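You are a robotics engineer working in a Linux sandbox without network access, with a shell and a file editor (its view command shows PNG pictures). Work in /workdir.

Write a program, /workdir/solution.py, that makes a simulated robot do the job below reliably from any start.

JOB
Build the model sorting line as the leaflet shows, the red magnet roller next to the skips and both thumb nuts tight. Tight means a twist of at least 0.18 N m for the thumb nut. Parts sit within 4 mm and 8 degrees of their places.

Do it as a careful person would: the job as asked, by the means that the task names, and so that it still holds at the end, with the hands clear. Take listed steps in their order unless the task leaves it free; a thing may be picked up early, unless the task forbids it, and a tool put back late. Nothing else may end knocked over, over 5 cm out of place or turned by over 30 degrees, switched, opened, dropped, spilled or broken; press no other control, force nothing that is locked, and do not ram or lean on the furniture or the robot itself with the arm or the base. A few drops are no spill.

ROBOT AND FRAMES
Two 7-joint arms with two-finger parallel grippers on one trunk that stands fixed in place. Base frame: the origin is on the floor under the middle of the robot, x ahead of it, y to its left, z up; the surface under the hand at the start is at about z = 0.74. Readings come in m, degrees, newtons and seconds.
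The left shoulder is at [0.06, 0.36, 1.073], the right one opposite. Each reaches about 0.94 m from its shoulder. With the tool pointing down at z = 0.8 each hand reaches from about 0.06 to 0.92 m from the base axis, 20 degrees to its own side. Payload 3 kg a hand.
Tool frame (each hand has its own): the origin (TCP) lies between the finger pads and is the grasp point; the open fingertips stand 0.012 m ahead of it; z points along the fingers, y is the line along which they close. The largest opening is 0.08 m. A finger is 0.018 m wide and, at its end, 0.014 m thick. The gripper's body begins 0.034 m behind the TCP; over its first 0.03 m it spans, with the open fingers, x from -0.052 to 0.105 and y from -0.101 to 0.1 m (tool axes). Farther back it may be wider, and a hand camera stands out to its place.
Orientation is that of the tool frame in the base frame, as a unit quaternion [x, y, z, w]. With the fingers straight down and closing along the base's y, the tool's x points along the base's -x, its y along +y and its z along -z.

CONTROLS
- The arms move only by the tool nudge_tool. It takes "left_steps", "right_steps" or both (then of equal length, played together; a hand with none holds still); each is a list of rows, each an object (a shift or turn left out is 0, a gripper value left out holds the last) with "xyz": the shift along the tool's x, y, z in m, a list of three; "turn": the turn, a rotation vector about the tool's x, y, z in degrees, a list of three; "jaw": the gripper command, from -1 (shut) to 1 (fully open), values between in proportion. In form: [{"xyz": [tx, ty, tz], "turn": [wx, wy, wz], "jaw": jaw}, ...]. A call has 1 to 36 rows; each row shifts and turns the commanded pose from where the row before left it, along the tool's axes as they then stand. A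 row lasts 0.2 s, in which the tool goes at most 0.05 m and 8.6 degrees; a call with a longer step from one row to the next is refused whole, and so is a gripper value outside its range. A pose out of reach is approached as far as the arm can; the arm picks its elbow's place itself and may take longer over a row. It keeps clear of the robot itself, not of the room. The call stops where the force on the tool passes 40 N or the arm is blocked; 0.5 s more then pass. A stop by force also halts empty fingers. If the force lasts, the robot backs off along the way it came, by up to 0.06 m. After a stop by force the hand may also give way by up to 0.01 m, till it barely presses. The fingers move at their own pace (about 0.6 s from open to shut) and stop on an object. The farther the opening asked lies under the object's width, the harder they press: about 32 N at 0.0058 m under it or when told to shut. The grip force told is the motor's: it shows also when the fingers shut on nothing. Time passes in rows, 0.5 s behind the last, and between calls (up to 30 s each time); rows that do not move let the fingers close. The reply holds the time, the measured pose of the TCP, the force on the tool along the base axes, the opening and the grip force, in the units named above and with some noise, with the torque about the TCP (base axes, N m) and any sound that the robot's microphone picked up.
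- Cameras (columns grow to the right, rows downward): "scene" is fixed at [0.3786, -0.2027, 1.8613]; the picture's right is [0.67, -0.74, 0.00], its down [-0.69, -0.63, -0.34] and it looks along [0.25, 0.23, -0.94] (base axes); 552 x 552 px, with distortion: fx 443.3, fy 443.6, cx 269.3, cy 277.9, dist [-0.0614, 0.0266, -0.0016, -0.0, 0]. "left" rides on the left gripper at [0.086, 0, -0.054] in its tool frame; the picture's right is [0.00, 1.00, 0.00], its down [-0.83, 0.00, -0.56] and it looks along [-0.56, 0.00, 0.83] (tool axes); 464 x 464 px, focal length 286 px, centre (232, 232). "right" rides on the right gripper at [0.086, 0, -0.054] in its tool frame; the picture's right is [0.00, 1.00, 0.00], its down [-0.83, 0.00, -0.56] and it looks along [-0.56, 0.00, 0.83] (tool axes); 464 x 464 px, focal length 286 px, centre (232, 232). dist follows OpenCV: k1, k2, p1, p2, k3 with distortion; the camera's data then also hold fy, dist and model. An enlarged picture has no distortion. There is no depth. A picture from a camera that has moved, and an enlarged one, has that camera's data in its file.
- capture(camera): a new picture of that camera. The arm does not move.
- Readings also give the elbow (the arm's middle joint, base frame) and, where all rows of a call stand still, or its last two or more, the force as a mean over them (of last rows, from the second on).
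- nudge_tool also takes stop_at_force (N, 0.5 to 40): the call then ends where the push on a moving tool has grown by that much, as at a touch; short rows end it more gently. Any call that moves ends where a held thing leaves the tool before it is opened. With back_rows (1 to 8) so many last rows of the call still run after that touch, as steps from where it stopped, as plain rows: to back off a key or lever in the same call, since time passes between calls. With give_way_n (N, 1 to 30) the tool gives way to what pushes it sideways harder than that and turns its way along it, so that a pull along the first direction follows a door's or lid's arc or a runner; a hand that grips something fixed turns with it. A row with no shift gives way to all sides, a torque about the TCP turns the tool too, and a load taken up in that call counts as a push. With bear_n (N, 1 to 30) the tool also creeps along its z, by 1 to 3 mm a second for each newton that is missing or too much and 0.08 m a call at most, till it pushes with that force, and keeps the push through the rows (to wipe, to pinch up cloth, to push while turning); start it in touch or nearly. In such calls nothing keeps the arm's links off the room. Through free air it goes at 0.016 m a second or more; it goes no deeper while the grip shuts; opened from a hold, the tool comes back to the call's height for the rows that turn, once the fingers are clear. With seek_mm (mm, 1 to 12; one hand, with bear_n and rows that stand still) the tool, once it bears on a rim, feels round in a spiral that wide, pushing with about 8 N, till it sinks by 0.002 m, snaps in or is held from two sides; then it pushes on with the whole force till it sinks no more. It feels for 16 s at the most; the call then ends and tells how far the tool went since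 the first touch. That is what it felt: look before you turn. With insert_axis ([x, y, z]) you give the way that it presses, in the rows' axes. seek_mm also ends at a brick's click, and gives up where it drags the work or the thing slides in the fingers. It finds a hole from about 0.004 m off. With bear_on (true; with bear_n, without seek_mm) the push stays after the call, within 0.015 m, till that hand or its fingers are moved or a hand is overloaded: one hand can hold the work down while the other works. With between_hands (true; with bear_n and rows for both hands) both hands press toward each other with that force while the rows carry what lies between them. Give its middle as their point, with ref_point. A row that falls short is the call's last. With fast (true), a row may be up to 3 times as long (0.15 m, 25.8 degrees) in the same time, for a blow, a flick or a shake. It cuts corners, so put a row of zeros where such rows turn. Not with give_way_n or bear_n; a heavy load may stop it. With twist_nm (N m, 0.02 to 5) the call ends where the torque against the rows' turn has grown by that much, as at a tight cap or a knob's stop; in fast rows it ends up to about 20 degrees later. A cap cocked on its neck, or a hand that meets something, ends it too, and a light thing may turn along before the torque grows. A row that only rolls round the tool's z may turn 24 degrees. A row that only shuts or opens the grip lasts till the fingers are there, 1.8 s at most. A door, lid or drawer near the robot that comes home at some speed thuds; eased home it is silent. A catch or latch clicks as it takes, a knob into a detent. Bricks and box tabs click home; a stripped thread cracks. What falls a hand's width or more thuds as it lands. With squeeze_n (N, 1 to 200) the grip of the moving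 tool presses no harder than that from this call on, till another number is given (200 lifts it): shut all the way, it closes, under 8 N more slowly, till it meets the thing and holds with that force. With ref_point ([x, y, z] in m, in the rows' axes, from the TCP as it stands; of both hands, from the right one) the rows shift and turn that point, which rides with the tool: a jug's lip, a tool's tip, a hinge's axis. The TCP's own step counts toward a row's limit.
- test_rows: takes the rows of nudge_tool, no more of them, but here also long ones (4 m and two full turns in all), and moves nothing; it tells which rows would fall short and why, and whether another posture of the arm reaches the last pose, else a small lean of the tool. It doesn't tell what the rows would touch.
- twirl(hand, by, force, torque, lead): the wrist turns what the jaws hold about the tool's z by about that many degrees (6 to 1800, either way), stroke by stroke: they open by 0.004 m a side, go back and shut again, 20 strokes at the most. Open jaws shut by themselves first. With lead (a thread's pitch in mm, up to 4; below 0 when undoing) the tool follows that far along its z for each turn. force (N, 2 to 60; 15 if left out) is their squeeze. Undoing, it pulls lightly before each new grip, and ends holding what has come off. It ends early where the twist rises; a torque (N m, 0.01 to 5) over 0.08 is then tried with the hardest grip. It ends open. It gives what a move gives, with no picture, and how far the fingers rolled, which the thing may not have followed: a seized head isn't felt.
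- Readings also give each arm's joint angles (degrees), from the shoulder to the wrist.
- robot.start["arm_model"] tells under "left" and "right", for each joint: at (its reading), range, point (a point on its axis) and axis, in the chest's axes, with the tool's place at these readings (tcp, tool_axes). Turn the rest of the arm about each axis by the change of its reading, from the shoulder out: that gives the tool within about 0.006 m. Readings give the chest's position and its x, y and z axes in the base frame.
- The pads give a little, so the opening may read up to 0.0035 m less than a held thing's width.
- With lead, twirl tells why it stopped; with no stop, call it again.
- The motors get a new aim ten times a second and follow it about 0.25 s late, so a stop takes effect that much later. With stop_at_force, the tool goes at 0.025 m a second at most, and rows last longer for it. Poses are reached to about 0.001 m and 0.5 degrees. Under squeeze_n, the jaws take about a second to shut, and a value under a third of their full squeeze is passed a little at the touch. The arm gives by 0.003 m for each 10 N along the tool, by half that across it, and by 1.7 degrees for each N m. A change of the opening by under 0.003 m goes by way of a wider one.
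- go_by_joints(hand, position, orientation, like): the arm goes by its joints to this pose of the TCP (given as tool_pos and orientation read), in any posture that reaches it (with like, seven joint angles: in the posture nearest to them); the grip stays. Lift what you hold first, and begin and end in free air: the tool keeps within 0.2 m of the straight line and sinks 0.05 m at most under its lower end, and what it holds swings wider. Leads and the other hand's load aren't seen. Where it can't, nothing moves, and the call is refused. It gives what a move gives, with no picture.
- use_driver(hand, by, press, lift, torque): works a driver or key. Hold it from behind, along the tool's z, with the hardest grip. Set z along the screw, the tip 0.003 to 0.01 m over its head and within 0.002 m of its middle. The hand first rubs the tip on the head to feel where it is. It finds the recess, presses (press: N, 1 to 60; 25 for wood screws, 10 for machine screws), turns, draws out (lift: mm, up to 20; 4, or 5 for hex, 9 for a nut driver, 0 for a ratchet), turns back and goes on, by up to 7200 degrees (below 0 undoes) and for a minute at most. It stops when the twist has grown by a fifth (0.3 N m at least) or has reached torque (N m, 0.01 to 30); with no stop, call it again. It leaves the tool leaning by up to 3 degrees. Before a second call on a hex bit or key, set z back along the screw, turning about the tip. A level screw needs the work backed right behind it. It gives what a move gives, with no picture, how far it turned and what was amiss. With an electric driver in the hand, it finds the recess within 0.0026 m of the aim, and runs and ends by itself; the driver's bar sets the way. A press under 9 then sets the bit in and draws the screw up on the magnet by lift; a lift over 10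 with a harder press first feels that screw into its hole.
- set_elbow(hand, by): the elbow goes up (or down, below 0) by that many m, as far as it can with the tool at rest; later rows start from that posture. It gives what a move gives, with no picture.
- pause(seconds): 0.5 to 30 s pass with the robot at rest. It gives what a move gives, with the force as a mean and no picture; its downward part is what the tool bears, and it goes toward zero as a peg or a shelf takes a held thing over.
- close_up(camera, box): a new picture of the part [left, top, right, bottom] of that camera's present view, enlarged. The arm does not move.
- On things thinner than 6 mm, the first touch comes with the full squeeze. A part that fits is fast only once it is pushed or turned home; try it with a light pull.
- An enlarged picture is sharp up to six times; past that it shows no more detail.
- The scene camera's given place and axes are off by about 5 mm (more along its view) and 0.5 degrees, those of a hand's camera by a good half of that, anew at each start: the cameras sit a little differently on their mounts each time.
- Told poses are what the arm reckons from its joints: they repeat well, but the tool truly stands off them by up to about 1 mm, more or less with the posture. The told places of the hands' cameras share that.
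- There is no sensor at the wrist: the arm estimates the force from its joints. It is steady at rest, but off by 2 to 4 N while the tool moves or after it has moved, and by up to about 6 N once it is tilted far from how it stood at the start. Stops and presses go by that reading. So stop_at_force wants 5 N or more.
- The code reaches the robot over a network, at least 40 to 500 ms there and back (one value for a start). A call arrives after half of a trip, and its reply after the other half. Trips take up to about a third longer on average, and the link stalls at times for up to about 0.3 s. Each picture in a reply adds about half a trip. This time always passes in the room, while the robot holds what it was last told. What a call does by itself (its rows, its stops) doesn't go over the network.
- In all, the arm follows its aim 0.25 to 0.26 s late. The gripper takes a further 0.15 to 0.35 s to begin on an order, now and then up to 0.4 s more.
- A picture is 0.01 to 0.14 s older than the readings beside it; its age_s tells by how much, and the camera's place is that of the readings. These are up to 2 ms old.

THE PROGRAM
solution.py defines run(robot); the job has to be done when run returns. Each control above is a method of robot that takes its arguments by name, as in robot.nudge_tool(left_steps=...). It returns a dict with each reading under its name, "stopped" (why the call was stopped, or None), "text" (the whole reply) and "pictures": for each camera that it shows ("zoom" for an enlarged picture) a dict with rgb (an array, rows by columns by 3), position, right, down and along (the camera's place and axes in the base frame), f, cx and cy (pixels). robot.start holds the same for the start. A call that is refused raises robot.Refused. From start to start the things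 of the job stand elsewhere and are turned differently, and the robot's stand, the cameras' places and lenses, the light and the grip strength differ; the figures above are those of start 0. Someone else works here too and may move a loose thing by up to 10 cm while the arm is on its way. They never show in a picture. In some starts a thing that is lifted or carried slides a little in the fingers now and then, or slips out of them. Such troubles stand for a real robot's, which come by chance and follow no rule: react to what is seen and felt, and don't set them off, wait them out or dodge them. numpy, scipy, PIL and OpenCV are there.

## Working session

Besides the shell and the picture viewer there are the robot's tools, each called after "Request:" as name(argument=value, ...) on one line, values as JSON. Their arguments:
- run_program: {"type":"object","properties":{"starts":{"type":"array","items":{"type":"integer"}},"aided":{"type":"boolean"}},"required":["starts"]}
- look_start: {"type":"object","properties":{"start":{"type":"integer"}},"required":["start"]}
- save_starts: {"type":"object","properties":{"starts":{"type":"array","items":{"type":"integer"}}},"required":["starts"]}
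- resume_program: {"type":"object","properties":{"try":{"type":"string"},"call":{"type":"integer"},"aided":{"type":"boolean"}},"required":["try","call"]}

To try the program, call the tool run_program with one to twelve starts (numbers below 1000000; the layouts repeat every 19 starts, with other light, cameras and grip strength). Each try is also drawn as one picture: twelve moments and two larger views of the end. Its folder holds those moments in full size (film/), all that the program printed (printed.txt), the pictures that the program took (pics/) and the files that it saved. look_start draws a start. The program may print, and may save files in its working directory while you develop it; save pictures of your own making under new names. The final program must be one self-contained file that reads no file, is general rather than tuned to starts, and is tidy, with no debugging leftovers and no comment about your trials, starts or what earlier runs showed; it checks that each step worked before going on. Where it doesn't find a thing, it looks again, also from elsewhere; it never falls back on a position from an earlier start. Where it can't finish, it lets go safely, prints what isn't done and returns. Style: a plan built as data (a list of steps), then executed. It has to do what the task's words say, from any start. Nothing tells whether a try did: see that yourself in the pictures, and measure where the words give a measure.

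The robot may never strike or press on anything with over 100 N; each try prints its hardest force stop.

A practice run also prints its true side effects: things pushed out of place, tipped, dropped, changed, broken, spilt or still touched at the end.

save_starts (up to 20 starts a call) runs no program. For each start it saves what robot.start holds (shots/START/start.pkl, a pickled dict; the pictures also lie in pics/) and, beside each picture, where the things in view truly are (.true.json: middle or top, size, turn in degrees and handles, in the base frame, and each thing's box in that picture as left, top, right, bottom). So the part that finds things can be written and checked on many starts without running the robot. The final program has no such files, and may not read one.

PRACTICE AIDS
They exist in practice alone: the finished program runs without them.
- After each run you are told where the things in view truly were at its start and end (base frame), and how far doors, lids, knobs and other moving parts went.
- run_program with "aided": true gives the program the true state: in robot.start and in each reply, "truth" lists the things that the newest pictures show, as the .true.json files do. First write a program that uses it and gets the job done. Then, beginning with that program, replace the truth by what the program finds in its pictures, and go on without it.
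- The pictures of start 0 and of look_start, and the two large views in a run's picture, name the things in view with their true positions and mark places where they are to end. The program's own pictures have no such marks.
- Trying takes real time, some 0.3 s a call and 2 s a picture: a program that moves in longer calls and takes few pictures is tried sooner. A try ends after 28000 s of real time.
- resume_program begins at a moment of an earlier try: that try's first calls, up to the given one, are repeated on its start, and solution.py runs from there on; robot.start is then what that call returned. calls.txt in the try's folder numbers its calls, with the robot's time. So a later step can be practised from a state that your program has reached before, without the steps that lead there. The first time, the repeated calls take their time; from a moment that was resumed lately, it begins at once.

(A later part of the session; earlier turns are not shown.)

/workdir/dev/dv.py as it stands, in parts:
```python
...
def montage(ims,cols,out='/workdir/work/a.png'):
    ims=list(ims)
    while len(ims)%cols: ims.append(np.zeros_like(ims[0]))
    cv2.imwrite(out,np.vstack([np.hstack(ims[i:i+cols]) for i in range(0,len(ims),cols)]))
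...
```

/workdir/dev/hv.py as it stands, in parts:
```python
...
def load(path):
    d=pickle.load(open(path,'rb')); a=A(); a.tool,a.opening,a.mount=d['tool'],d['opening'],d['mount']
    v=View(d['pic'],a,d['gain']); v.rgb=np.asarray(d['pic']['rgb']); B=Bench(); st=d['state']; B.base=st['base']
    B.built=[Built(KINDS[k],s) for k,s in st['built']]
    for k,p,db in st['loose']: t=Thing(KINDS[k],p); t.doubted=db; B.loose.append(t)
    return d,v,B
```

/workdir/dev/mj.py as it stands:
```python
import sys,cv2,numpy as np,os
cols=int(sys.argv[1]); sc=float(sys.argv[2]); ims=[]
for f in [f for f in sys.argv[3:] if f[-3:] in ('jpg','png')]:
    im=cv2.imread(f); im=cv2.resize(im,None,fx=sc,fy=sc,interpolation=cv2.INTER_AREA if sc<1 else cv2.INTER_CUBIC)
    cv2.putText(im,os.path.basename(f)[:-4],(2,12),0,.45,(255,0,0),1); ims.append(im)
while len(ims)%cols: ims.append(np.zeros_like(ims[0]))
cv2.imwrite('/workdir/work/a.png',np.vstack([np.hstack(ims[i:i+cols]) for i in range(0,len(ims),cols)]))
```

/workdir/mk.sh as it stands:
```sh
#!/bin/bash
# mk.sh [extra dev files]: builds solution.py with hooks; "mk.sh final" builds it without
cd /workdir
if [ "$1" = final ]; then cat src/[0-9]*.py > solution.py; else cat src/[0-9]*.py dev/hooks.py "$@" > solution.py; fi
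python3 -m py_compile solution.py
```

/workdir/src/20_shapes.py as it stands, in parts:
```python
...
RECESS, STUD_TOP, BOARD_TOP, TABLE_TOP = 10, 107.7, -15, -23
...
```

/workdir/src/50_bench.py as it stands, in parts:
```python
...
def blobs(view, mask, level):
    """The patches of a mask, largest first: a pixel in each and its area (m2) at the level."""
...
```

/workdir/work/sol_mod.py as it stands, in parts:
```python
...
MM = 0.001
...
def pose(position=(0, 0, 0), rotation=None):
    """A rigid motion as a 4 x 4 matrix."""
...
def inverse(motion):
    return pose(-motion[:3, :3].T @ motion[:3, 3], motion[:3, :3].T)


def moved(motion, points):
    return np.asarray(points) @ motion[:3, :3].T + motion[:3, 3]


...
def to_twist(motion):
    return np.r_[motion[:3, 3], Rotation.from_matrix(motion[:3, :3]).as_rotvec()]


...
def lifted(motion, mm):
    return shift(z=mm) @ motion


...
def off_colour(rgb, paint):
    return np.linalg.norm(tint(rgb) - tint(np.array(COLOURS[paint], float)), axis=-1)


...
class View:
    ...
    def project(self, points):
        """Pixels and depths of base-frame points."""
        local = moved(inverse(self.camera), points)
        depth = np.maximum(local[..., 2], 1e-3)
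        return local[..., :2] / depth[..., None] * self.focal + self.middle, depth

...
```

View /workdir/runs/031_start120/film.png

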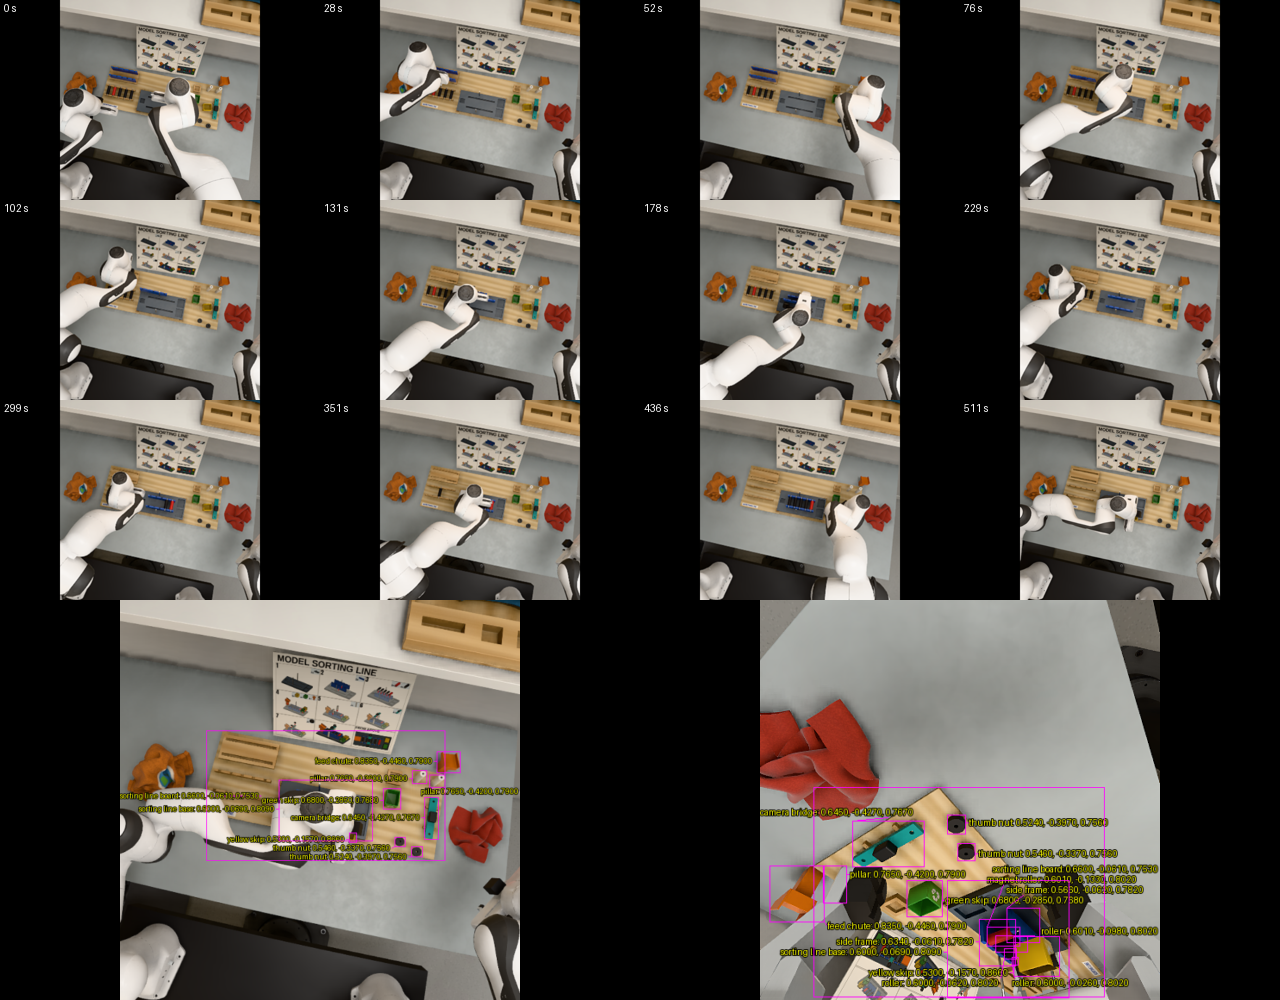

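```bash
cd /workdir && cat > dev/r_x.py <<'E'
def dev_run(robot):
    s = robot.start
    print(list(s.keys()))
    def show(tag, r):
        print(tag, {k: r[k] for k in r if k.endswith(('joint angles', 'elbow', 'tool_pos', 'orientation'))}, r.get('stopped'))
        print('   ', ' | '.join(l for l in r.get('text', '').splitlines() if not l.startswith(('left_', 'right_', 'chest', 'time_s')))[:500])
    show('start', s)
    def tool(r, n): return pose(r[f'{n}_tool_pos'], Rotation.from_quat(r[f'{n}_orientation']).as_matrix())
    r = robot.pause(seconds=0.5); show('pause', r)
    print(s['arm_model'] if 'arm_model' in s else None)
    t = tool(r, 'left')
    goal = lifted(t, 60)
    row = to_twist(inverse(t) @ goal)
    r = robot.nudge_tool(left_steps=[{'xyz': (row[:3] / 3).tolist()}] * 3 + [{}]); show('up', r)
    t = tool(r, 'left')
    for by in (0.3,):
        r = robot.set_elbow(hand='left', by=by); show('elbow', r)
    t = tool(r, 'left')
    try:
        r = robot.go_by_joints(hand='left', position=list(r['left_tool_pos']), orientation=list(r['left_orientation']), like=[-10.6, -15.9, 2.7, 142.0, 1.0, 53.8, -8.5]); show('joints', r)
    except robot.Refused as e: print('refused', e)
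E
./mk.sh dev/r_x.py
```

```text
(no output)
```

Request:
resume_program(try="031_start120", call=267)

```text
start 120: the program ran to its end; ended at 484 s after 4 calls; force stops 0; side effects: line skip1 is still touched; picture: runs/032_start120/film.png
truly, at the start (base frame, m): side frame middle [0.722, 0.225, 0.779], turned -90.0 degrees; pillar middle [0.765, -0.36, 0.79], turned -90.0 degrees; green skip middle [0.68, -0.285, 0.768], turned -90.0 degrees; side frame middle [0.778, 0.225, 0.779], turned -90.0 degrees; pillar middle [0.765, -0.42, 0.79], turned -90.0 degrees; yellow skip middle [0.641, -0.366, 0.768], turned 10.0 degrees; roller middle [0.625, 0.304, 0.762], turned -90.0 degrees; roller middle [0.625, 0.224, 0.762], turned -90.0 degrees; roller middle [0.625, 0.184, 0.762], turned -90.0 degrees; roller middle [0.625, 0.144, 0.762], turned -90.0 degrees; magnet roller middle [0.625, 0.264, 0.762], turned -90.0 degrees; feed chute middle [0.835, -0.446, 0.79], turned 6.0 degrees; camera bridge middle [0.645, -0.427, 0.767], turned -90.0 degrees; thumb nut middle [0.546, -0.336, 0.756], turned -14.0 degrees; thumb nut middle [0.524, -0.396, 0.756], turned -20.0 degrees; sorting line base middle [0.6, -0.067, 0.809], turned -90.0 degrees
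truly, at the end (base frame, m): side frame middle [0.634, -0.061, 0.782], turned -90.0 degrees; pillar middle [0.765, -0.36, 0.79], turned -90.0 degrees; green skip middle [0.68, -0.285, 0.768], turned -90.0 degrees; side frame middle [0.566, -0.062, 0.782], turned -90.0 degrees; pillar middle [0.765, -0.42, 0.79], turned -90.0 degrees; yellow skip middle [0.577, -0.153, 0.946], turned -90.0 degrees; roller middle [0.601, -0.098, 0.802], turned -90.0 degrees; roller middle [0.599, 0.01, 0.802], turned -90.0 degrees; roller middle [0.6, -0.026, 0.802], turned -90.0 degrees; roller middle [0.6, -0.062, 0.802], turned -89.0 degrees; magnet roller middle [0.601, -0.133, 0.802], turned -90.0 degrees; feed chute middle [0.835, -0.446, 0.79], turned 6.0 degrees; camera bridge middle [0.645, -0.427, 0.767], turned -90.0 degrees; thumb nut middle [0.546, -0.337, 0.756], turned -14.0 degrees; thumb nut middle [0.524, -0.397, 0.756], turned -20.0 degrees; sorting line base middle [0.6, -0.069, 0.809], turned -90.0 degrees
': [[0.0, 0.0, -1.0], [0.1739, 0.9848, 0.0], [0.2908, -0.0514, -0.9554], [0.3057, 0.9512, 0.0419], [-0.7447, 0.2114, 0.633], [0.2729, 0.962, -0.0003], [0.0001, 0.0002, 1.0]], 'slides': [False, False, False, False, False, False, False], 'tcp': [0.4624, 0.2273, -0.0603], 'tool_axes': [[-1.0, 0.0004, 0.0001], [0.0004, 1.0, -0.0002], [-0.0001, -0.0002, -1.0]]}, 'right': {'at': [20.15, 4.84, 5.19, 118.69, -0.52, 56.48, 25.61], 'range': [[-164.0, 164.0], [-99.0, 99.0], [-164.0, 164.0], [6.0, 174.0], [-164.0, 164.0], [-33.0, 179.0], [-209.0, 119.0]], 'point': [[0.06, -0.36, 0.0], [0.06, -0.36, 0.0], [0.085, -0.3508, 0.3149], [0.1593, -0.3156, 0.3079], [0.4894, -0.1582, 0.1647], [0.4894, -0.1582, 0.1647], [0.5688, -0.1202, 0.0578]], 'axis': [[0.0, 0.0, 1.0], [-0.3445,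 0.9388, 0.0], [0.0792, 0.0291, 0.9964], [-0.4277, 0.9039, 0.0076], [0.7519, 0.3604, -0.5521], [-0.4323, 0.9017, 0.0], [0.0001, 0.0001, -1.0]], 'slides': [False, False, False, False, False, False, False], 'tcp': [0.5688, -0.1201, -0.0422], 'tool_axes': [[-1.0, 0.0, -0.0001], [0.0, 1.0, 0.0001], [0.0001, 0.0001, -1.0]]}}
up {'left_tool_pos': [0.5772, -0.1493, 0.9615], 'left_orientation': [0.689, 0.692, -0.153, 0.151], 'left_joint angles': [163.7, -83.5, -90.3, 92.7, -77.3, 65.3, -14.7], 'left_elbow': [0.3848, 0.369, 1.1079], 'right_tool_pos': [0.4204, -0.5302, 1.0074], 'right_orientation': [-0.461, 0.887, 0.001, -0.002], 'right_joint angles': [28.1, -33.6, -52.5, 149.2, -31.6, 57.5, -55.7], 'right_elbow': [-0.027, -0.481, 1.364]} None
    left joints allow a turn about the tool's z of: [190.0, -130.0]
elbow {'left_tool_pos': [0.5771, -0.1493, 0.9613], 'left_orientation': [0.689, 0.692, -0.153, 0.151], 'left_joint angles': [163.7, -82.1, -91.4, 92.8, -75.8, 64.2, -15.0], 'left_elbow': [0.384, 0.3691, 1.1139], 'right_tool_pos': [0.4204, -0.5302, 1.0074], 'right_orientation': [-0.461, 0.887, 0.001, -0.002], 'right_joint angles': [28.1, -33.6, -52.5, 149.2, -31.6, 57.5, -55.7], 'right_elbow': [-0.027, -0.481, 1.364]} None
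    left hand out of reach, approached as far as the arm can: row 1
joints {'left_tool_pos': [0.5772, -0.1495, 0.9614], 'left_orientation': [0.688, 0.693, -0.15, 0.152], 'left_joint angles': [20.5, 32.8, 25.0, 98.1, 9.2, 35.5, -56.3], 'left_elbow': [0.2669, 0.2449, 1.298], 'right_tool_pos': [0.4205, -0.5302, 1.0074], 'right_orientation': [-0.461, 0.887, 0.001, -0.002], 'right_joint angles': [28.1, -33.6, -52.5, 149.2, -31.6, 57.5, -55.7], 'right_elbow': [-0.027, -0.481, 1.364]} None
```

```bash
cd /workdir && head -c 900 runs/032_start120/printed.txt | tail -c 700; echo; cat dev/t_on.py; cat dev/t_case.py; cat dev/hv.py; grep -n "FORCED\|SETBACK\|scan" runs/031_start131/log.txt | tail -40 | cut -c1-220
```

```text
roached as far as the arm can', 'right_tool_pos', 'right_orientation', 'right_wrist_force', 'right_torque', 'right_opening', 'right_grip_force', 'right_joint angles', 'right_elbow', "left joints allow a turn about the tool's z of", 'chest position', 'chest axes', 'pictures', 'arm_model']
start {'left_tool_pos': [0.5775, -0.1493, 0.901], 'left_orientation': [0.689, 0.692, -0.153, 0.151], 'left_joint angles': [163.7, -93.2, -89.9, 92.9, -87.0, 66.2, -14.5], 'left_elbow': [0.3859, 0.3691, 1.0561], 'right_tool_pos': [0.4204, -0.5303, 1.0074], 'right_orientation': [-0.461, 0.887, 0.001, -0.002], 'right_joint angles': [28.1, -33.6, -52.5, 149.2, -31.6, 57.5, -55.7], 'right_elbow': [-0.027, -0.481,
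"""search for parts that lie on the model, on saved scans"""
from hv import *
import time
from multiprocessing import Pool
def one(f):
    d,v,B=load(f); v.arm.close_up=lambda view,points: view; B.upset=True
    before=list(B.loose); t=time.process_time(); B.search(v)
    new=[th for th in B.loose if th not in before]
    txt=f"{f[9:17]} {os.path.basename(f)[:-9]} {time.process_time()-t:.0f}s "+'; '.join(f"{th.kind.name} {(moved(inverse(B.base),th.middle)*1e3).round(0)} rest {th.kind.off_rest(th.place):.0f} tilt {angle_between(th.place[:3,2],Z):.0f}" for th in new)
    im=overlay(v,[(th.kind.shape,th.place) for th in new],others=B.without(*new).in_sight()); cv2.putText(im,txt[:16],(2,12),0,.45,(255,0,0),1)
    return txt,im,bool(new)
if __name__=='__main__':
    ims=[]
    for txt,im,new in Pool(2).imap(one,sys.argv[1:]):
        print(txt,flush=True)
        if new or os.environ.get('ALL'): ims.append(cv2.resize(im,None,fx=.8,fy=.8,interpolation=cv2.INTER_AREA))
    if ims: montage(ims[:16],4)
"""planning on saved states: pkl start kind"""
from hv import *
from t_plan import R
import time
from multiprocessing import Pool
def job_of(f):
    d,v,B=load(f); n=int(f.split('start')[1].split('/')[0]); job=Job(R(n%19)); job.bench=B; B.first_base=B.base; B.upset=True
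    v.arm.close_up=lambda view,points: view
    if 'scan' in f: B.search(v)
    B.loose=[t for t in B.loose if not t.doubted]
    built=[p.seat for p in B.built]
    job.todo=[s for s in PLAN if not any(gap(s.seat,b)[0]<1e-6 for b in built)]
    return job,B
def one(f):
    job,B=job_of(f); st=job.todo[0]; seat=B.base@st.seat; out=[f+' '+st.kind.name]
    for th in B.at_hand(st.kind):
        t=time.time(); m=best_move(job.arms,B,[th],seat,[]); tag='direct'
        if m is None: m=job.roundabout(th,seat); tag='roundabout'
        for k in range(3):
            if m is not None: break
            p=best_drag(job.arms,B,th); tag+=f' drag {p and (p[0].name,(p[2]*1e3).round(0),p[1][:2,0].round(1))}'
            if p is None: break
            th.place=pose(p[2])@th.place; m=best_move(job.arms,B,[th],seat,[]) or job.roundabout(th,seat)
        out.append(f"  {(moved(inverse(B.base),th.middle)*1e3).round(0)} {tag} "+(f"{m.arm.name} g{m.grasp.tool[:3,3]*1e3} z{m.grasp.tool[:3,2].round(1)} w{m.grasp.width*1e3:.0f} cost {m.cost:.1f}" if m else 'NONE')+f' {time.time()-t:.0f}s')
    return '\n'.join(out)
if __name__=='__main__':
    for t in Pool(2).imap(one,sys.argv[1:]): print(t,flush=True)
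from dv import *
KINDS={k.name:k for k in KIT}
class A: pass
def load(path):
    d=pickle.load(open(path,'rb')); a=A(); a.tool,a.opening,a.mount=d['tool'],d['opening'],d['mount']
    v=View(d['pic'],a,d['gain']); v.rgb=np.asarray(d['pic']['rgb']); B=Bench(); st=d['state']; B.base=st['base']
    B.built=[Built(KINDS[k],s) for k,s in st['built']]
    for k,p,db in st['loose']: t=Thing(KINDS[k],p); t.doubted=db; B.loose.append(t)
    return d,v,B
3:[25] scan left 8.1s 9 pics +side frame [177.76 292.31  14.12] tilt 0; +side frame [121.55 292.26  14.52] tilt 0; +red magnet roller [ 24.76 331.84  -3.48] tilt 0; +black roller [ 24.84 211.12  -3.21] tilt 0; +black rol
4:[35] scan right 5.6s 8 pics +yellow skip [  80.01 -293.44    5.13] tilt 0; +green skip [  62.8 -225.1    6.1] tilt 1; +pillar [ 164.17 -293.48   27.52] tilt 180; +pillar [ 163.83 -353.27   28.1 ] tilt 4; +camera bridge
5:[40] scan right 1.3s 2 pics +feed chute [124.82 -22.22  34.47] tilt 0
12:[51] FORCED DROP side frame over [ 82.05  98.88 190.98]
13:[52] SETBACK the side frame slipped out of the fingers
14:[55] scan left 2.3s 2 pics +side frame [ 98.03 210.34  13.04] tilt 0
114:[268] FORCED DROP feed chute over [ -0.34 130.34 161.92]
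115:[269] SETBACK the feed chute slipped out of the fingers
116:[273] scan left 6.6s 2 pics +feed chute [ -1.12 118.56  42.09] tilt 12
133:[307] FORCED DROP pillar over [ 136.96 -212.53  184.19]
134:[308] SETBACK the pillar slipped out of the fingers
135:[311] scan right 0.5s 2 pics 
137:[317] scan right 1.2s 3 pics 
138:[327] scan right 1.0s 3 pics 
139:[331] scan right 1.2s 3 pics 
140:[352] scan right 0.5s 2 pics 
153:[413] scan right 0.3s 2 pics 
154:[416] SETBACK the right arm does not reach its pose
155:[419] SETBACK the right arm does not reach its pose
156:[422] SETBACK the right arm does not reach its pose
157:[432] scan right 1.0s 3 pics 
158:[437] scan right 1.2s 4 pics 
159:[442] scan right 1.5s 4 pics 
160:[448] scan right 0.9s 3 pics 
161:[452] scan left 0.9s 2 pics 
162:[463] scan right 2.0s 5 pics 
163:[467] scan right 1.1s 3 pics 
164:[480] scan right 1.1s 4 pics 
165:[487] scan right 1.2s 6 pics 
166:[492] scan right 1.1s 4 pics 
167:[509] scan right 0.6s 2 pics 
168:[519] scan right 1.0s 3 pics 
169:[522] scan right 1.0s 2 pics 
170:[529] scan right 0.7s 2 pics 
```

```bash
cd /workdir && cat src/30_vision.py
```

```text
# ---------------------------------------------------------------------------
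# Vision
# ---------------------------------------------------------------------------

def tint(rgb):
    """Colour without brightness."""
    return (rgb + 8) / (rgb.sum(axis=-1, keepdims=True) + 24)


def off_colour(rgb, paint):
    return np.linalg.norm(tint(rgb) - tint(np.array(COLOURS[paint], float)), axis=-1)


def painted(rgb, paint):
    """Which colours are clearly those of a paint."""
    value = rgb.max(axis=-1)
    chroma, warmth = value - rgb.min(axis=-1), (rgb[..., 0] + 8) / (rgb[..., 2] + 8)
    if paint == "black":
        return (value < 66) & (chroma < 10 + value * 0.25)
    if paint == "slate":
        return (value < 132) & (warmth < 1.15) & (warmth > 0.55)
    off = off_colour(rgb, paint)
    if paint == "white":
        return (value > 80) & (warmth > 1.1) & (warmth < 1.43) & (off < 0.06)
    rivals = np.min([off_colour(rgb, other) for other in COLOURS if other != paint], axis=0)
    return (off <= rivals) & (off < (0.06 if paint == "wood" else 0.2))


def paint_score(rgb, paint):
    """How well each colour could be a paint in light, shade or sheen, from 0 to 1."""
    value, off = rgb.max(axis=-1), off_colour(rgb, paint)
    if paint == "black":
        return ramp(value, 105, 75) * ramp(value - rgb.min(axis=-1), 45, 28)
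    if paint == "slate":
        return ramp(value, 165, 130) * ramp(off, 0.17, 0.12) * ramp(rgb[..., 0] - rgb[..., 2], 22, 10)
    if paint == "white":
        return ramp(value, 55, 90) * ramp(off, 0.085, 0.055)
    return ramp(off, 0.26, 0.14)


def greyness(rgb):
    """How well each colour could be black paint under a strong sheen."""
    value = rgb.max(axis=-1)
    return ramp(value, 175, 140) * ramp(value - rgb.min(axis=-1), 45, 28)


def edge_match(inside, outside, paint, face, known):
    """How well the colours on the two sides of an edge suit the border of a paint, or a rim in a face's paint.

    A black part that is known to be there may shine, and may lie before something darker than itself.
    """
    brighter = np.log((outside.mean(axis=-1) + 12) / (inside.mean(axis=-1) + 12))
    if paint == "steel":
        return np.ones_like(brighter)
    if paint == "rim":
        return ramp(brighter, 0.05, 0.3) * (greyness(outside) if known and face == "black" else paint_score(outside, face))
    if paint == "step":
        return ramp(brighter, -0.03, -0.15)
    match = paint_score(inside, paint)
    if paint == "black":
        unlike = np.maximum(ramp(abs(brighter), 0.1, 0.4), ramp(np.linalg.norm(tint(outside) - tint(inside), axis=-1), 0.04, 0.1))
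        return np.maximum(match * ramp(brighter, 0.1, 0.45), 0.6 * known * greyness(inside) * unlike)
    if paint == "slate":
        return match * ramp((outside - inside) @ (1, 0, -1), 10, 25)
    if paint == "white":
        return match
    off = off_colour(outside, paint)
    return match * ramp(off - off_colour(inside, paint), 0.02, 0.1) * ramp(off, 0.07, 0.17)


class View:
    """A picture from a hand camera, its colours balanced by a gain, and where the tool stood."""

    def __init__(self, picture, arm, gain):
        self.smooth = cv2.GaussianBlur(np.asarray(picture["rgb"], np.float32), (0, 0), 0.8) * np.float32(gain)
        self.size = np.array(self.smooth.shape[1::-1])
        self.focal = float(picture["f"])
        self.middle = np.array([picture["cx"], picture["cy"]], float) - 0.5
        self.arm, self.tool = arm, arm.tool
        self.fingers = fingers(arm.tool, arm.opening)
        self.mask = functools.cache(lambda paint: painted(self.smooth, paint))

    @property
    def camera(self):
        return self.tool @ self.arm.mount

    def wood_gain(self):
        """The factors that would give the board its usual colour, where enough of it shows."""
        wood = self.smooth[self.mask("wood")]
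        return COLOURS["wood"] / np.median(wood, axis=0) if len(wood) > 3000 else np.ones(3)

    def project(self, points):
        """Pixels and depths of base-frame points."""
        local = moved(inverse(self.camera), points)
        depth = np.maximum(local[..., 2], 1e-3)
        return local[..., :2] / depth[..., None] * self.focal + self.middle, depth

    def shows(self, pixels, margin=0):
        return np.all((pixels >= margin) & (pixels <= self.size - 1 - margin), axis=-1)

    def on_level(self, pixel, height):
        """Where the ray through a pixel meets a level plane."""
        ray, eye = self.camera[:3, :3] @ np.r_[(pixel - self.middle) / self.focal, 1], self.camera[:3, 3]
        return eye + ray * (height - eye[2]) / min(ray[2], -0.05)

    def draw(self, items, paint=None, grow=0):
        """The silhouette of placed shapes, or what shows of one of their paints."""
        image = np.zeros(self.size[::-1], np.uint8)
        pieces = [(*self.project(moved(place, solid.corners)), solid.paint) for shape, place in items
                  for solid in shape.solids]
        for pixels, depth, own in sorted(pieces, key=lambda piece: -piece[1].mean()):
            if depth.max() > 0.01:
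                outline = cv2.convexHull(np.round(np.clip(pixels, -4000, 4000) * 16).astype(np.int32))
                cv2.fillConvexPoly(image, outline, int(paint in (None, own)), shift=4)
        return cv2.dilate(image, np.ones((2 * grow + 1,) * 2, np.uint8)) > 0

    def cover(self, shape, place, others):
        """Of a shape's painted surface: the share that this view could show, and the share of that found painted."""
        paint, eye = shape.solids[0].paint, self.camera[:3, 3]
        points = np.vstack([solid.skin[::3] for solid in shape.solids if solid.paint == paint])
        points = moved(place, points[~shape.blocks(moved(inverse(place), eye),
                                                   points + unit(moved(inverse(place), eye) - points) * 0.5 * MM)])
        pixels = self.project(points)[0]
        visible = self.shows(pixels) & ~hidden(eye, points + unit(eye - points) * MM, [*others, *self.fingers])
        inner = cv2.erode(np.uint8(self.draw([(shape, place)], paint)), np.ones((3, 3), np.uint8))
        columns, rows = np.round(pixels[visible]).astype(int).T
        colours = self.smooth[rows, columns][inner[rows, columns] > 0]
        return visible.mean(), paint_score(colours, paint).mean() if len(colours) else 0.0


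def hidden(eye, points, items):
    """Which points lie behind one of the placed shapes."""
    result = np.zeros(len(points), bool)
    for shape, place in items:
        result |= shape.blocks(moved(inverse(place), eye), moved(inverse(place), points))
    return result


class Edges:
    """The edge samples of a shape that one view should show, and where it does show them."""

    def __init__(self, shape, place, view, others=()):
        self.view, self.face = view, shape.solids[0].paint
        eye = moved(inverse(place), view.camera[:3, 3])
        sight = unit(shape.points - eye)
        facing = [(normals * sight).sum(axis=1) for normals in (shape.first, shape.second)]
        rim = shape.paints == "rim"
        pixels, depth = view.project(moved(place, shape.points))
        chosen = np.where(rim, facing[0] < -0.2, facing[0] * facing[1] < 0) & view.shows(pixels, 3)
        chosen = np.flatnonzero(chosen & (depth > 0.03))
        points, sight, rim, paints = shape.points[chosen], sight[chosen], rim[chosen], shape.paints[chosen]
        outward = np.cross(shape.tangents[chosen], sight)
        foreshortening = np.linalg.norm(outward, axis=1)
        hint = shape.second[chosen] + shape.first[chosen] * ~rim[:, None]
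        outward = unit(outward) * np.sign((outward * hint).sum(axis=1))[:, None]
        margin = outward * (2.5 * depth[chosen] / view.focal)[:, None]
        keep = ~shape.blocks(eye, points + (outward * 0.05 - sight) * MM + shape.first[chosen] * rim[:, None] * 0.1 * MM)
        for paint in set(paints) - {"rim"}:
            keep &= ~((paints == paint) & shape.blocks(eye, points + margin + sight * 0.3, paint))
        for side in (margin, -margin):
            keep &= ~hidden(view.camera[:3, 3], moved(place, points + side - sight * MM), [*others, *view.fingers])
        self.points, self.outward, self.paints = points[keep], outward[keep], paints[keep]
        self.lengths = (shape.lengths[chosen] * foreshortening)[keep]
        self.outline = ~np.isin(self.paints, ("rim", "step"))

    def search(self, place, reach, known=True):
        """Looks across each sample, up to reach (m) to either side, for the matching change of colour."""
        view = self.view
        pixels, depth = view.project(moved(place, self.points))
        self.normals = unit(view.project(moved(place, self.points + self.outward * 0.1 * MM))[0] - pixels)
        self.pixel_size = depth / view.focal
        limit = np.clip(reach / self.pixel_size, 2.5, 70)
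        offsets = np.arange(-int(limit.max()) - 4, int(limit.max()) + 5)
        across = pixels[:, None] + self.normals[:, None] * offsets[:, None]
        sideways = self.normals[:, None, ::-1] * [1, -1]
        colours = sum(cv2.remap(view.smooth, (across + sideways * step).astype(np.float32), None, cv2.INTER_LINEAR,
                                borderMode=cv2.BORDER_REPLICATE) for step in (-1.5, 0, 1.5)) / 3
        slope = np.linalg.norm(np.gradient(colours, axis=1), axis=2)
        inside, outside = np.roll(colours, 3, axis=1), np.roll(colours, -3, axis=1)
        match = np.ones_like(slope)
        for paint in set(self.paints):
            rows = self.paints == paint
            match[rows] = edge_match(inside[rows], outside[rows], paint, self.face, known)
        peak = (slope >= np.roll(slope, 1, axis=1)) & (slope > np.roll(slope, -1, axis=1))
        strength = peak * match * ramp(slope, 1.5, 4) * slope / (slope + 8) * view.shows(across, 1)
        nearness = np.maximum(0, 1 - 0.6 * (offsets / limit[:, None]) ** 2) * (abs(offsets) <= limit[:, None])
        best = np.clip((strength * nearness).argmax(axis=1), 1, len(offsets) - 2)
        rows = np.arange(len(best))
        before, top, after = (slope[rows, best + step] for step in (-1, 0, 1))
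        fine = np.clip(0.5 * (before - after) / np.minimum(before - 2 * top + after, -1e-6), -0.5, 0.5)
        light, dark = outside[rows, best].sum(axis=1) + 1, inside[rows, best].sum(axis=1) + 1
        fine += 0.35 * (light - dark) / (light + dark)  # a bright side bleeds into a dark one
        self.found = pixels + self.normals * (offsets[best] + fine)[:, None]
        self.trust = ramp((strength * (nearness > 0))[rows, best], 0.05, 0.35)

    def misses(self, place):
        """How far (m) the found edges lie outside the shape's edges."""
        pixels = self.view.project(moved(place, self.points))[0]
        return ((self.found - pixels) * self.normals).sum(axis=1) * self.pixel_size


class Fit(NamedTuple):
    place: np.ndarray
    support: float  # the share of the expected edges that were found in place
    evidence: float  # the length (m) of those found, less that of the others


def fit_shape(shape, place, views, firm, others=(), reaches=(4, 2, 1, 0.5), prior=None, known=True):
    """Moves a shape until its edges lie on the edges in the views.

    The result is drawn toward the prior (by default the starting place) as firmly as given;
    others are (shape, place) pairs that may hide parts of it.
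    """
    prior = place if prior is None else prior
    sets = []
    for reach in np.array(reaches) * MM:
        sets = [edges for edges in (Edges(shape, place, view, others) for view in views) if len(edges.points)]
        for edges in sets:
            edges.search(place, reach, known)
        for tolerance in reach * np.array([0.8, 0.5, 0.3, 0.3]):
            stiffness, pull = firm.copy(), -firm @ to_twist(inverse(prior) @ place)
            for edges in sets:
                misses = edges.misses(place)
                noise = np.hypot(0.4 * edges.pixel_size, 0.1 * MM)
                weights = edges.trust * edges.lengths / (8 * MM) / noise ** 2
                weights /= (1 + (misses / np.maximum(tolerance, 2 * noise)) ** 2) ** 2
                slopes = np.c_[edges.outward, np.cross(edges.points, edges.outward)]
                swell = 0.5 * edges.pixel_size * edges.outline  # blur may widen or narrow a whole outline
                shared = slopes.T @ (swell * weights) / (1 + swell ** 2 @ weights)
                stiffness += slopes.T @ (slopes * weights[:, None]) - np.outer(shared, slopes.T @ (swell * weights))
                pull += slopes.T @ (misses * weights) - shared * (swell @ (misses * weights))
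            place = place @ from_twist(np.linalg.solve(stiffness, pull))
    expected = sum(edges.lengths.sum() for edges in sets)
    found = sum(edges.lengths[(edges.trust > 0.3) & (abs(edges.misses(place)) < edges.pixel_size + 0.25 * MM)].sum()
                for edges in sets)
    return Fit(place, found / max(expected, 30 * MM), 2 * found - expected)


def likely_places(kind, view, votes, pixel, level):
    """For each way of lying, the best matches of a part's silhouette to the votes for its paint round a pixel."""
    shape, matches = kind.shape, []
    spot = np.r_[view.on_level(pixel, level + 15 * MM)[:2], level]
    margin = int(np.clip(shape.radius * view.focal / view.project(spot)[1], 12, 100))
    votes = cv2.copyMakeBorder(np.float32(votes), *[margin] * 4, cv2.BORDER_CONSTANT, value=0.4)
    for rest, attitude in attitudes(kind):
        place = kind.resting(attitude, spot)
        silhouette = view.draw([(shape, place)], kind.paint)
        if silhouette.sum() < 30:
            continue
        grown = cv2.dilate(np.uint8(silhouette), np.ones((7, 7), np.uint8))
        left, top, width, height = cv2.boundingRect(grown)
        inner, outer = (np.float32(image[top:top + height, left:left + width]) for image in (silhouette, grown))
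        template = inner / inner.sum() - (outer - inner) / max(1, (outer - inner).sum())
        window = votes[top:top + height + 2 * margin, left:left + width + 2 * margin]
        _, score, _, corner = cv2.minMaxLoc(cv2.matchTemplate(window, template, cv2.TM_CCORR))
        middle = moved(place, shape.centre)
        found = view.on_level(view.project(middle)[0] + corner - margin, middle[2])
        matches.append((score + 0.1 * (rest == 0), rest, pose(found - middle) @ place))
    chosen, least = [], max([0.35] + [match[0] - 0.2 for match in matches])
    for score, rest, place in sorted(matches, key=lambda match: -match[0]):
        rivals = [other for way, other in chosen if way == rest]
        if score > least and len(rivals) < 2 and all(
                gap(kind.nearest_twin(other, place), other)[1] > 25 for other in rivals):
            chosen.append((rest, place))
    return [place for _, place in chosen]


@functools.cache
def attitudes(kind):
    """The ways in which a part may lie (by the number of the rest), leaving out those that look alike."""
    step, found = (6 if kind.shape.radius > 65 * MM else 10), []
    twins = kind.twins[:, :3, :3]
    for (rest, up), yaw in itertools.product(enumerate(kind.rests), range(0, 360, step)):
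        attitude = turn(Z, yaw) @ aligning(up, Z)
        alike = [np.einsum("ij,kij->k", other[:3, :3], attitude[:3, :3] @ twins).max() for _, other in found]
        if max(alike, default=0) < 1 + 2 * np.cos(np.radians(step * 0.8)):
            found.append((rest, attitude))
    return found
```

```bash
cd /workdir && export OMP_NUM_THREADS=1 OPENBLAS_NUM_THREADS=1; sed -n 128,156p runs/031_start131/log.txt | cut -c1-200; ls runs/031_start131/dbg | awk -F_ '$2>305' | grep jpg | tr '\n' ' '; python3 dev/mj.py 4 0.7 $(ls runs/031_start131/dbg/*.jpg | awk -F'[/_]' '$6>305 && $6<440' | grep -v "held\|base\|sight\|examine" | head -16)
```

```text
[299] examine pillar off [ 0.56 -0.26  0.39] 0.0 support 1.0
[302]   glide off [-0.65 -0.66 -0.63] [-0.33  0.17  0.32] dF [-0.4 -0.5  0.5] 
[303]   shut moved [ 0.01 -0.1  -0.1   0.    0.    0.  ] F [-0.8 -0.4  1.2] opening 0.0192
[306] held pillar change(tool) [-2.68 -0.24  0.83 -0.89  0.43 -0.04] support 0.82 opening 0.0192
[307]   reply nudge_tool {} | None | right joints allow a turn about the tool's z of: [140.0, -210.0] heard: thud
[307] FORCED DROP pillar over [ 136.96 -212.53  184.19]
[308] SETBACK the pillar slipped out of the fingers
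[311] scan right 0.5s 2 pics 
[312] examine pillar off [-0.95 -1.32 -0.48] 0.9 support 0.07
[317] scan right 1.2s 3 pics 
[327] scan right 1.0s 3 pics 
[331] scan right 1.2s 3 pics 
[352] scan right 0.5s 2 pics 
[357] TAKE right pillar [ 163.95 -350.44   28.45] grasp [ 0.  0. 81.] x [0. 1. 0.] z [ 0.  0. -1.] cost 1.4 cpu 87 real 970 sim 581.1
[361] examine pillar off [ 0.98 -0.51 -0.41] 3.9 support 1.0
[364]   glide off [-0.17 -0.25  0.69] [ 0.18 -0.08 -0.28] dF [ 0.2  0.9 -0.2] 
[365]   shut moved [ 0.  -0.   0.2  0.   0.   0. ] F [-0.5  0.8  0.8] opening 0.0192
[368] held pillar change(tool) [-0.46  0.01  0.56 -0.19  0.03  0.  ] support 0.83 opening 0.0192
[371] held pillar change(tool) [ 0.1  -0.01 -0.09  0.07  0.03  0.11] support 0.98 opening 0.0192
[372] base [-0.42 -1.68  0.31  0.1   0.12  0.06] support 0.93
[374]   move 1 calls off [ 0.24 -0.04 -0.02] [ 0.25 -0.12  0.02]
[375]   glide off [0.65 0.14 0.48] [-0.13  0.18  0.02] dF [ 0.7 -0.6 -0.7] 
[376]   glide off [ 0.14 -0.54 -1.22] [-0.07 -0.28 -0.09] dF [-0.2  0.8  0.1] 
[377]   glide off [-0.33  0.41  2.28] [-0.07 -0.28 -0.09] dF [-0.8 -0.3  3.7] 
[382] sight pillar off [-0.26  0.25  0.89] 0.4 support 0.85
[413] scan right 0.3s 2 pics 
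[416] SETBACK the right arm does not reach its pose
[419] SETBACK the right arm does not reach its pose
[422] SETBACK the right arm does not reach its pose
091_306_held.jpg 092_311_reject.jpg 093_311_scan.jpg 094_312_examine.jpg 095_313_reject.jpg 096_316_reject.jpg 097_317_reject.jpg 098_317_scan.jpg 099_326_reject.jpg 100_327_reject.jpg 101_327_scan.jpg 102_330_reject.jpg 103_331_reject.jpg 104_331_scan.jpg 105_352_reject.jpg 106_352_scan.jpg 107_361_examine.jpg 108_368_held.jpg 109_371_held.jpg 110_372_base.jpg 111_372_base.jpg 112_382_sight.jpg 113_413_reject.jpg 114_413_scan.jpg 115_431_reject.jpg 116_432_reject.jpg 117_432_scan.jpg 118_435_reject.jpg 119_436_reject.jpg 120_437_reject.jpg 121_437_scan.jpg 122_440_reject.jpg 123_441_reject.jpg 124_442_reject.jpg 125_442_scan.jpg 126_447_reject.jpg 127_448_reject.jpg 128_448_scan.jpg 129_452_reject.jpg 130_452_scan.jpg 131_460_reject.jpg 132_461_reject.jpg 133_462_reject.jpg 134_463_reject.jpg 135_463_scan.jpg 136_466_reject.jpg 137_467_reject.jpg 138_467_scan.jpg 139_478_reject.jpg 140_479_reject.jpg 141_480_reject.jpg 142_480_scan.jpg 143_483_reject.jpg 144_484_reject.jpg 145_485_reject.jpg 146_486_reject.jpg 147_487_reject.jpg 148_487_scan.jpg 149_490_reject.jpg 150_491_reject.jpg 151_492_reject.jpg 152_492_scan.jpg 153_509_reject.jpg 154_509_scan.jpg 155_518_reject.jpg 156_519_reject.jpg 157_519_scan.jpg 158_522_reject.jpg 159_522_scan.jpg 160_529_reject.jpg 161_529_scan.jpg 
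```

View /workdir/work/a.png

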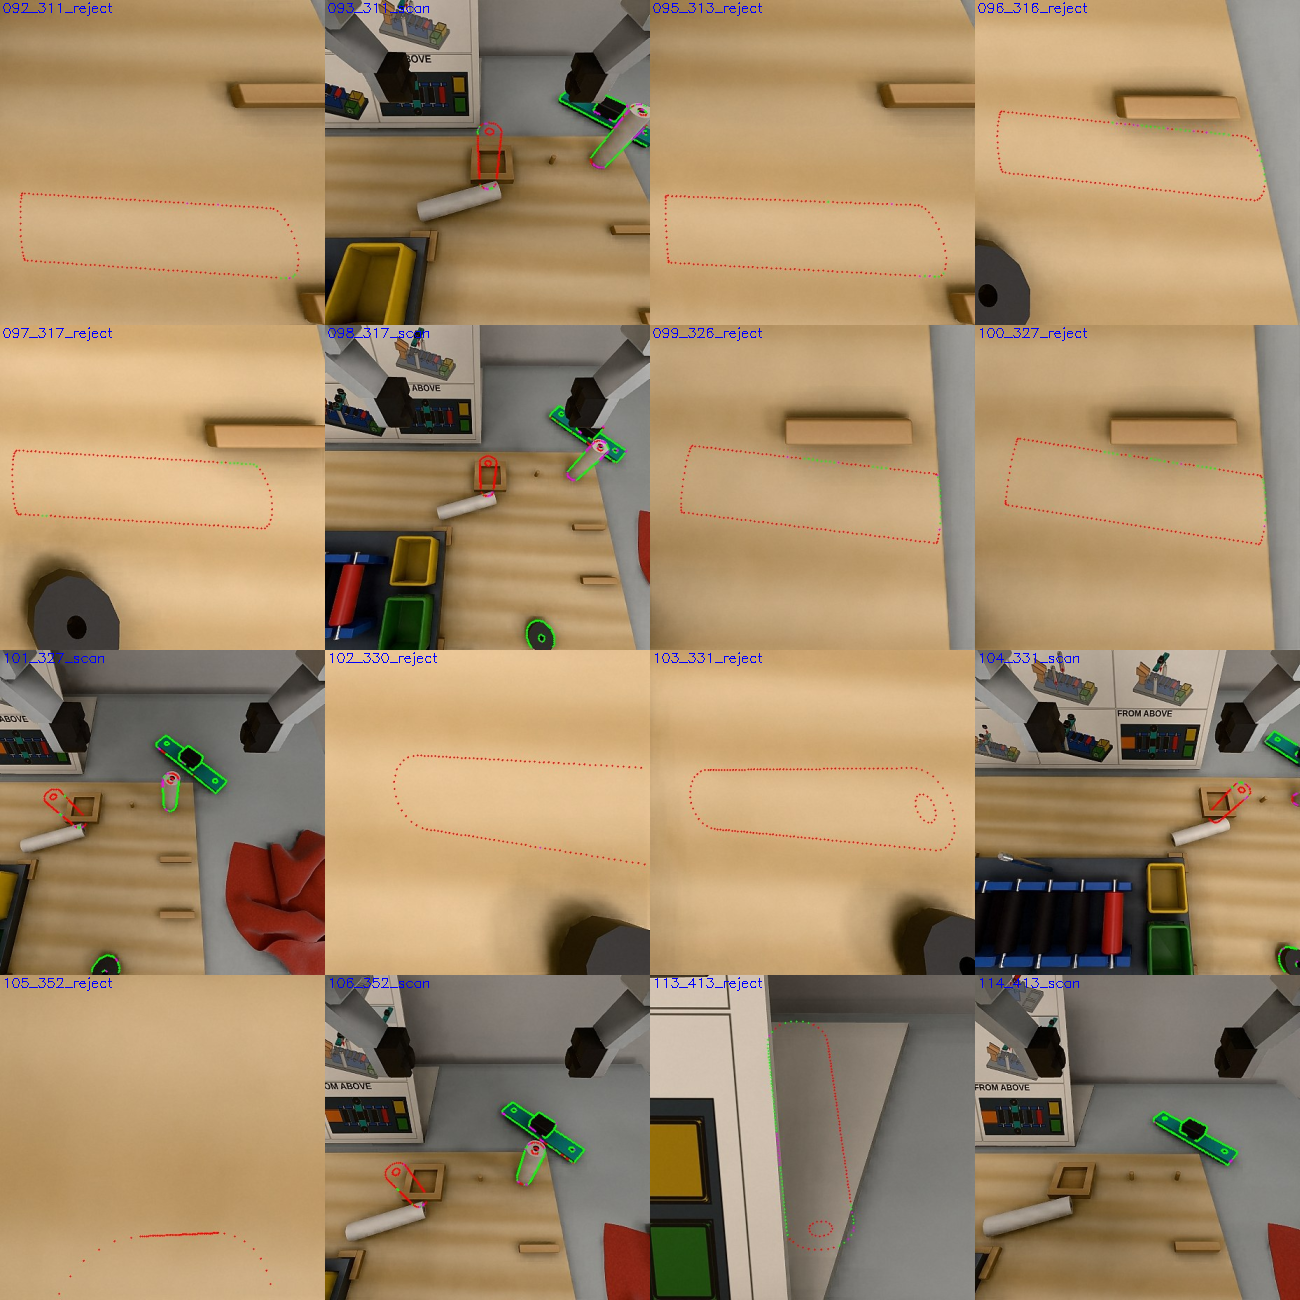

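```bash
cd /workdir && export OMP_NUM_THREADS=1 OPENBLAS_NUM_THREADS=1; cat > dev/t_x.py <<'E'
from hv import *
ims=[]
for f in sys.argv[1:]:
    d,v,B=load(f)
    m=v.mask('white'); im=np.clip(v.smooth[:,:,::-1],0,255).astype(np.uint8).copy(); im2=im.copy(); im2[m]=(255,0,255)
    ims+= [im[::-1,::-1].copy(),im2[::-1,::-1].copy()]
    c=v.project(np.array([0.761,-0.251,0.757]))[0]; u,w=np.round(c).astype(int)
    print(os.path.basename(f),'gain',d['gain'],c,[ (v.smooth[w+k,u].round(0), round(float((v.smooth[w+k,u,0]+8)/(v.smooth[w+k,u,2]+8)),2), round(float(off_colour(v.smooth[w+k,u],'white')),3)) for k in (-4,0,4)])
    level = moved(B.base, Z * BOARD_TOP * MM)[2]
    print([(p.round(0),round(a*1e4,1)) for p,a in blobs(v,m,level)[:6]])
montage(ims,4)
E
python3 dev/t_x.py runs/031_start131/dbg/{093_311,098_317,104_331,114_413}_scan.pkl
```

```text
093_311_scan.pkl gain [1.269 1.309 1.418] [270.262 177.732] [(array([195., 186., 184.], dtype=float32), 1.06, 0.033), (array([197., 191., 191.], dtype=float32), 1.03, 0.039), (array([188., 181., 181.], dtype=float32), 1.04, 0.037)]
[(array([ 16., 450.]), np.float64(31.1)), (array([ 47., 264.]), np.float64(18.9)), (array([110.,  57.]), np.float64(14.1)), (array([446., 458.]), np.float64(6.8)), (array([439., 445.]), np.float64(3.0)), (array([272., 164.]), np.float64(2.8))]
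098_317_scan.pkl gain [1.155 1.191 1.29 ] [260.726 206.326] [(array([222., 216., 217.], dtype=float32), 1.02, 0.041), (array([224., 218., 220.], dtype=float32), 1.02, 0.042), (array([199., 192., 190.], dtype=float32), 1.04, 0.036)]
[(array([106.,  76.]), np.float64(21.4)), (array([ 12., 450.]), np.float64(16.7)), (array([124., 124.]), np.float64(14.5)), (array([ 94., 265.]), np.float64(12.6)), (array([82., 31.]), np.float64(9.6)), (array([203.,  42.]), np.float64(1.8))]
104_331_scan.pkl gain [1.177 1.213 1.314] [142.898 204.311] [(array([252., 245., 246.], dtype=float32), 1.03, 0.04), (array([248., 240., 242.], dtype=float32), 1.02, 0.041), (array([224., 215., 216.], dtype=float32), 1.04, 0.038)]
[(array([ 41., 413.]), np.float64(19.9)), (array([310., 307.]), np.float64(12.3)), (array([41., 82.]), np.float64(11.5)), (array([ 54., 126.]), np.float64(10.4)), (array([79., 41.]), np.float64(6.2)), (array([351., 430.]), np.float64(3.7))]
114_413_scan.pkl gain [1.333 1.374 1.489] [383.278 120.665] [(array([208., 201., 198.], dtype=float32), 1.05, 0.033), (array([221., 214., 214.], dtype=float32), 1.03, 0.038), (array([222., 215., 215.], dtype=float32), 1.03, 0.039)]
[(array([ 17., 451.]), np.float64(307.5)), (array([319., 275.]), np.float64(13.8)), (array([387., 109.]), np.float64(4.0)), (array([ 37., 434.]), np.float64(1.7)), (array([380., 319.]), np.float64(1.6)), (array([124., 139.]), np.float64(0.4))]
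```

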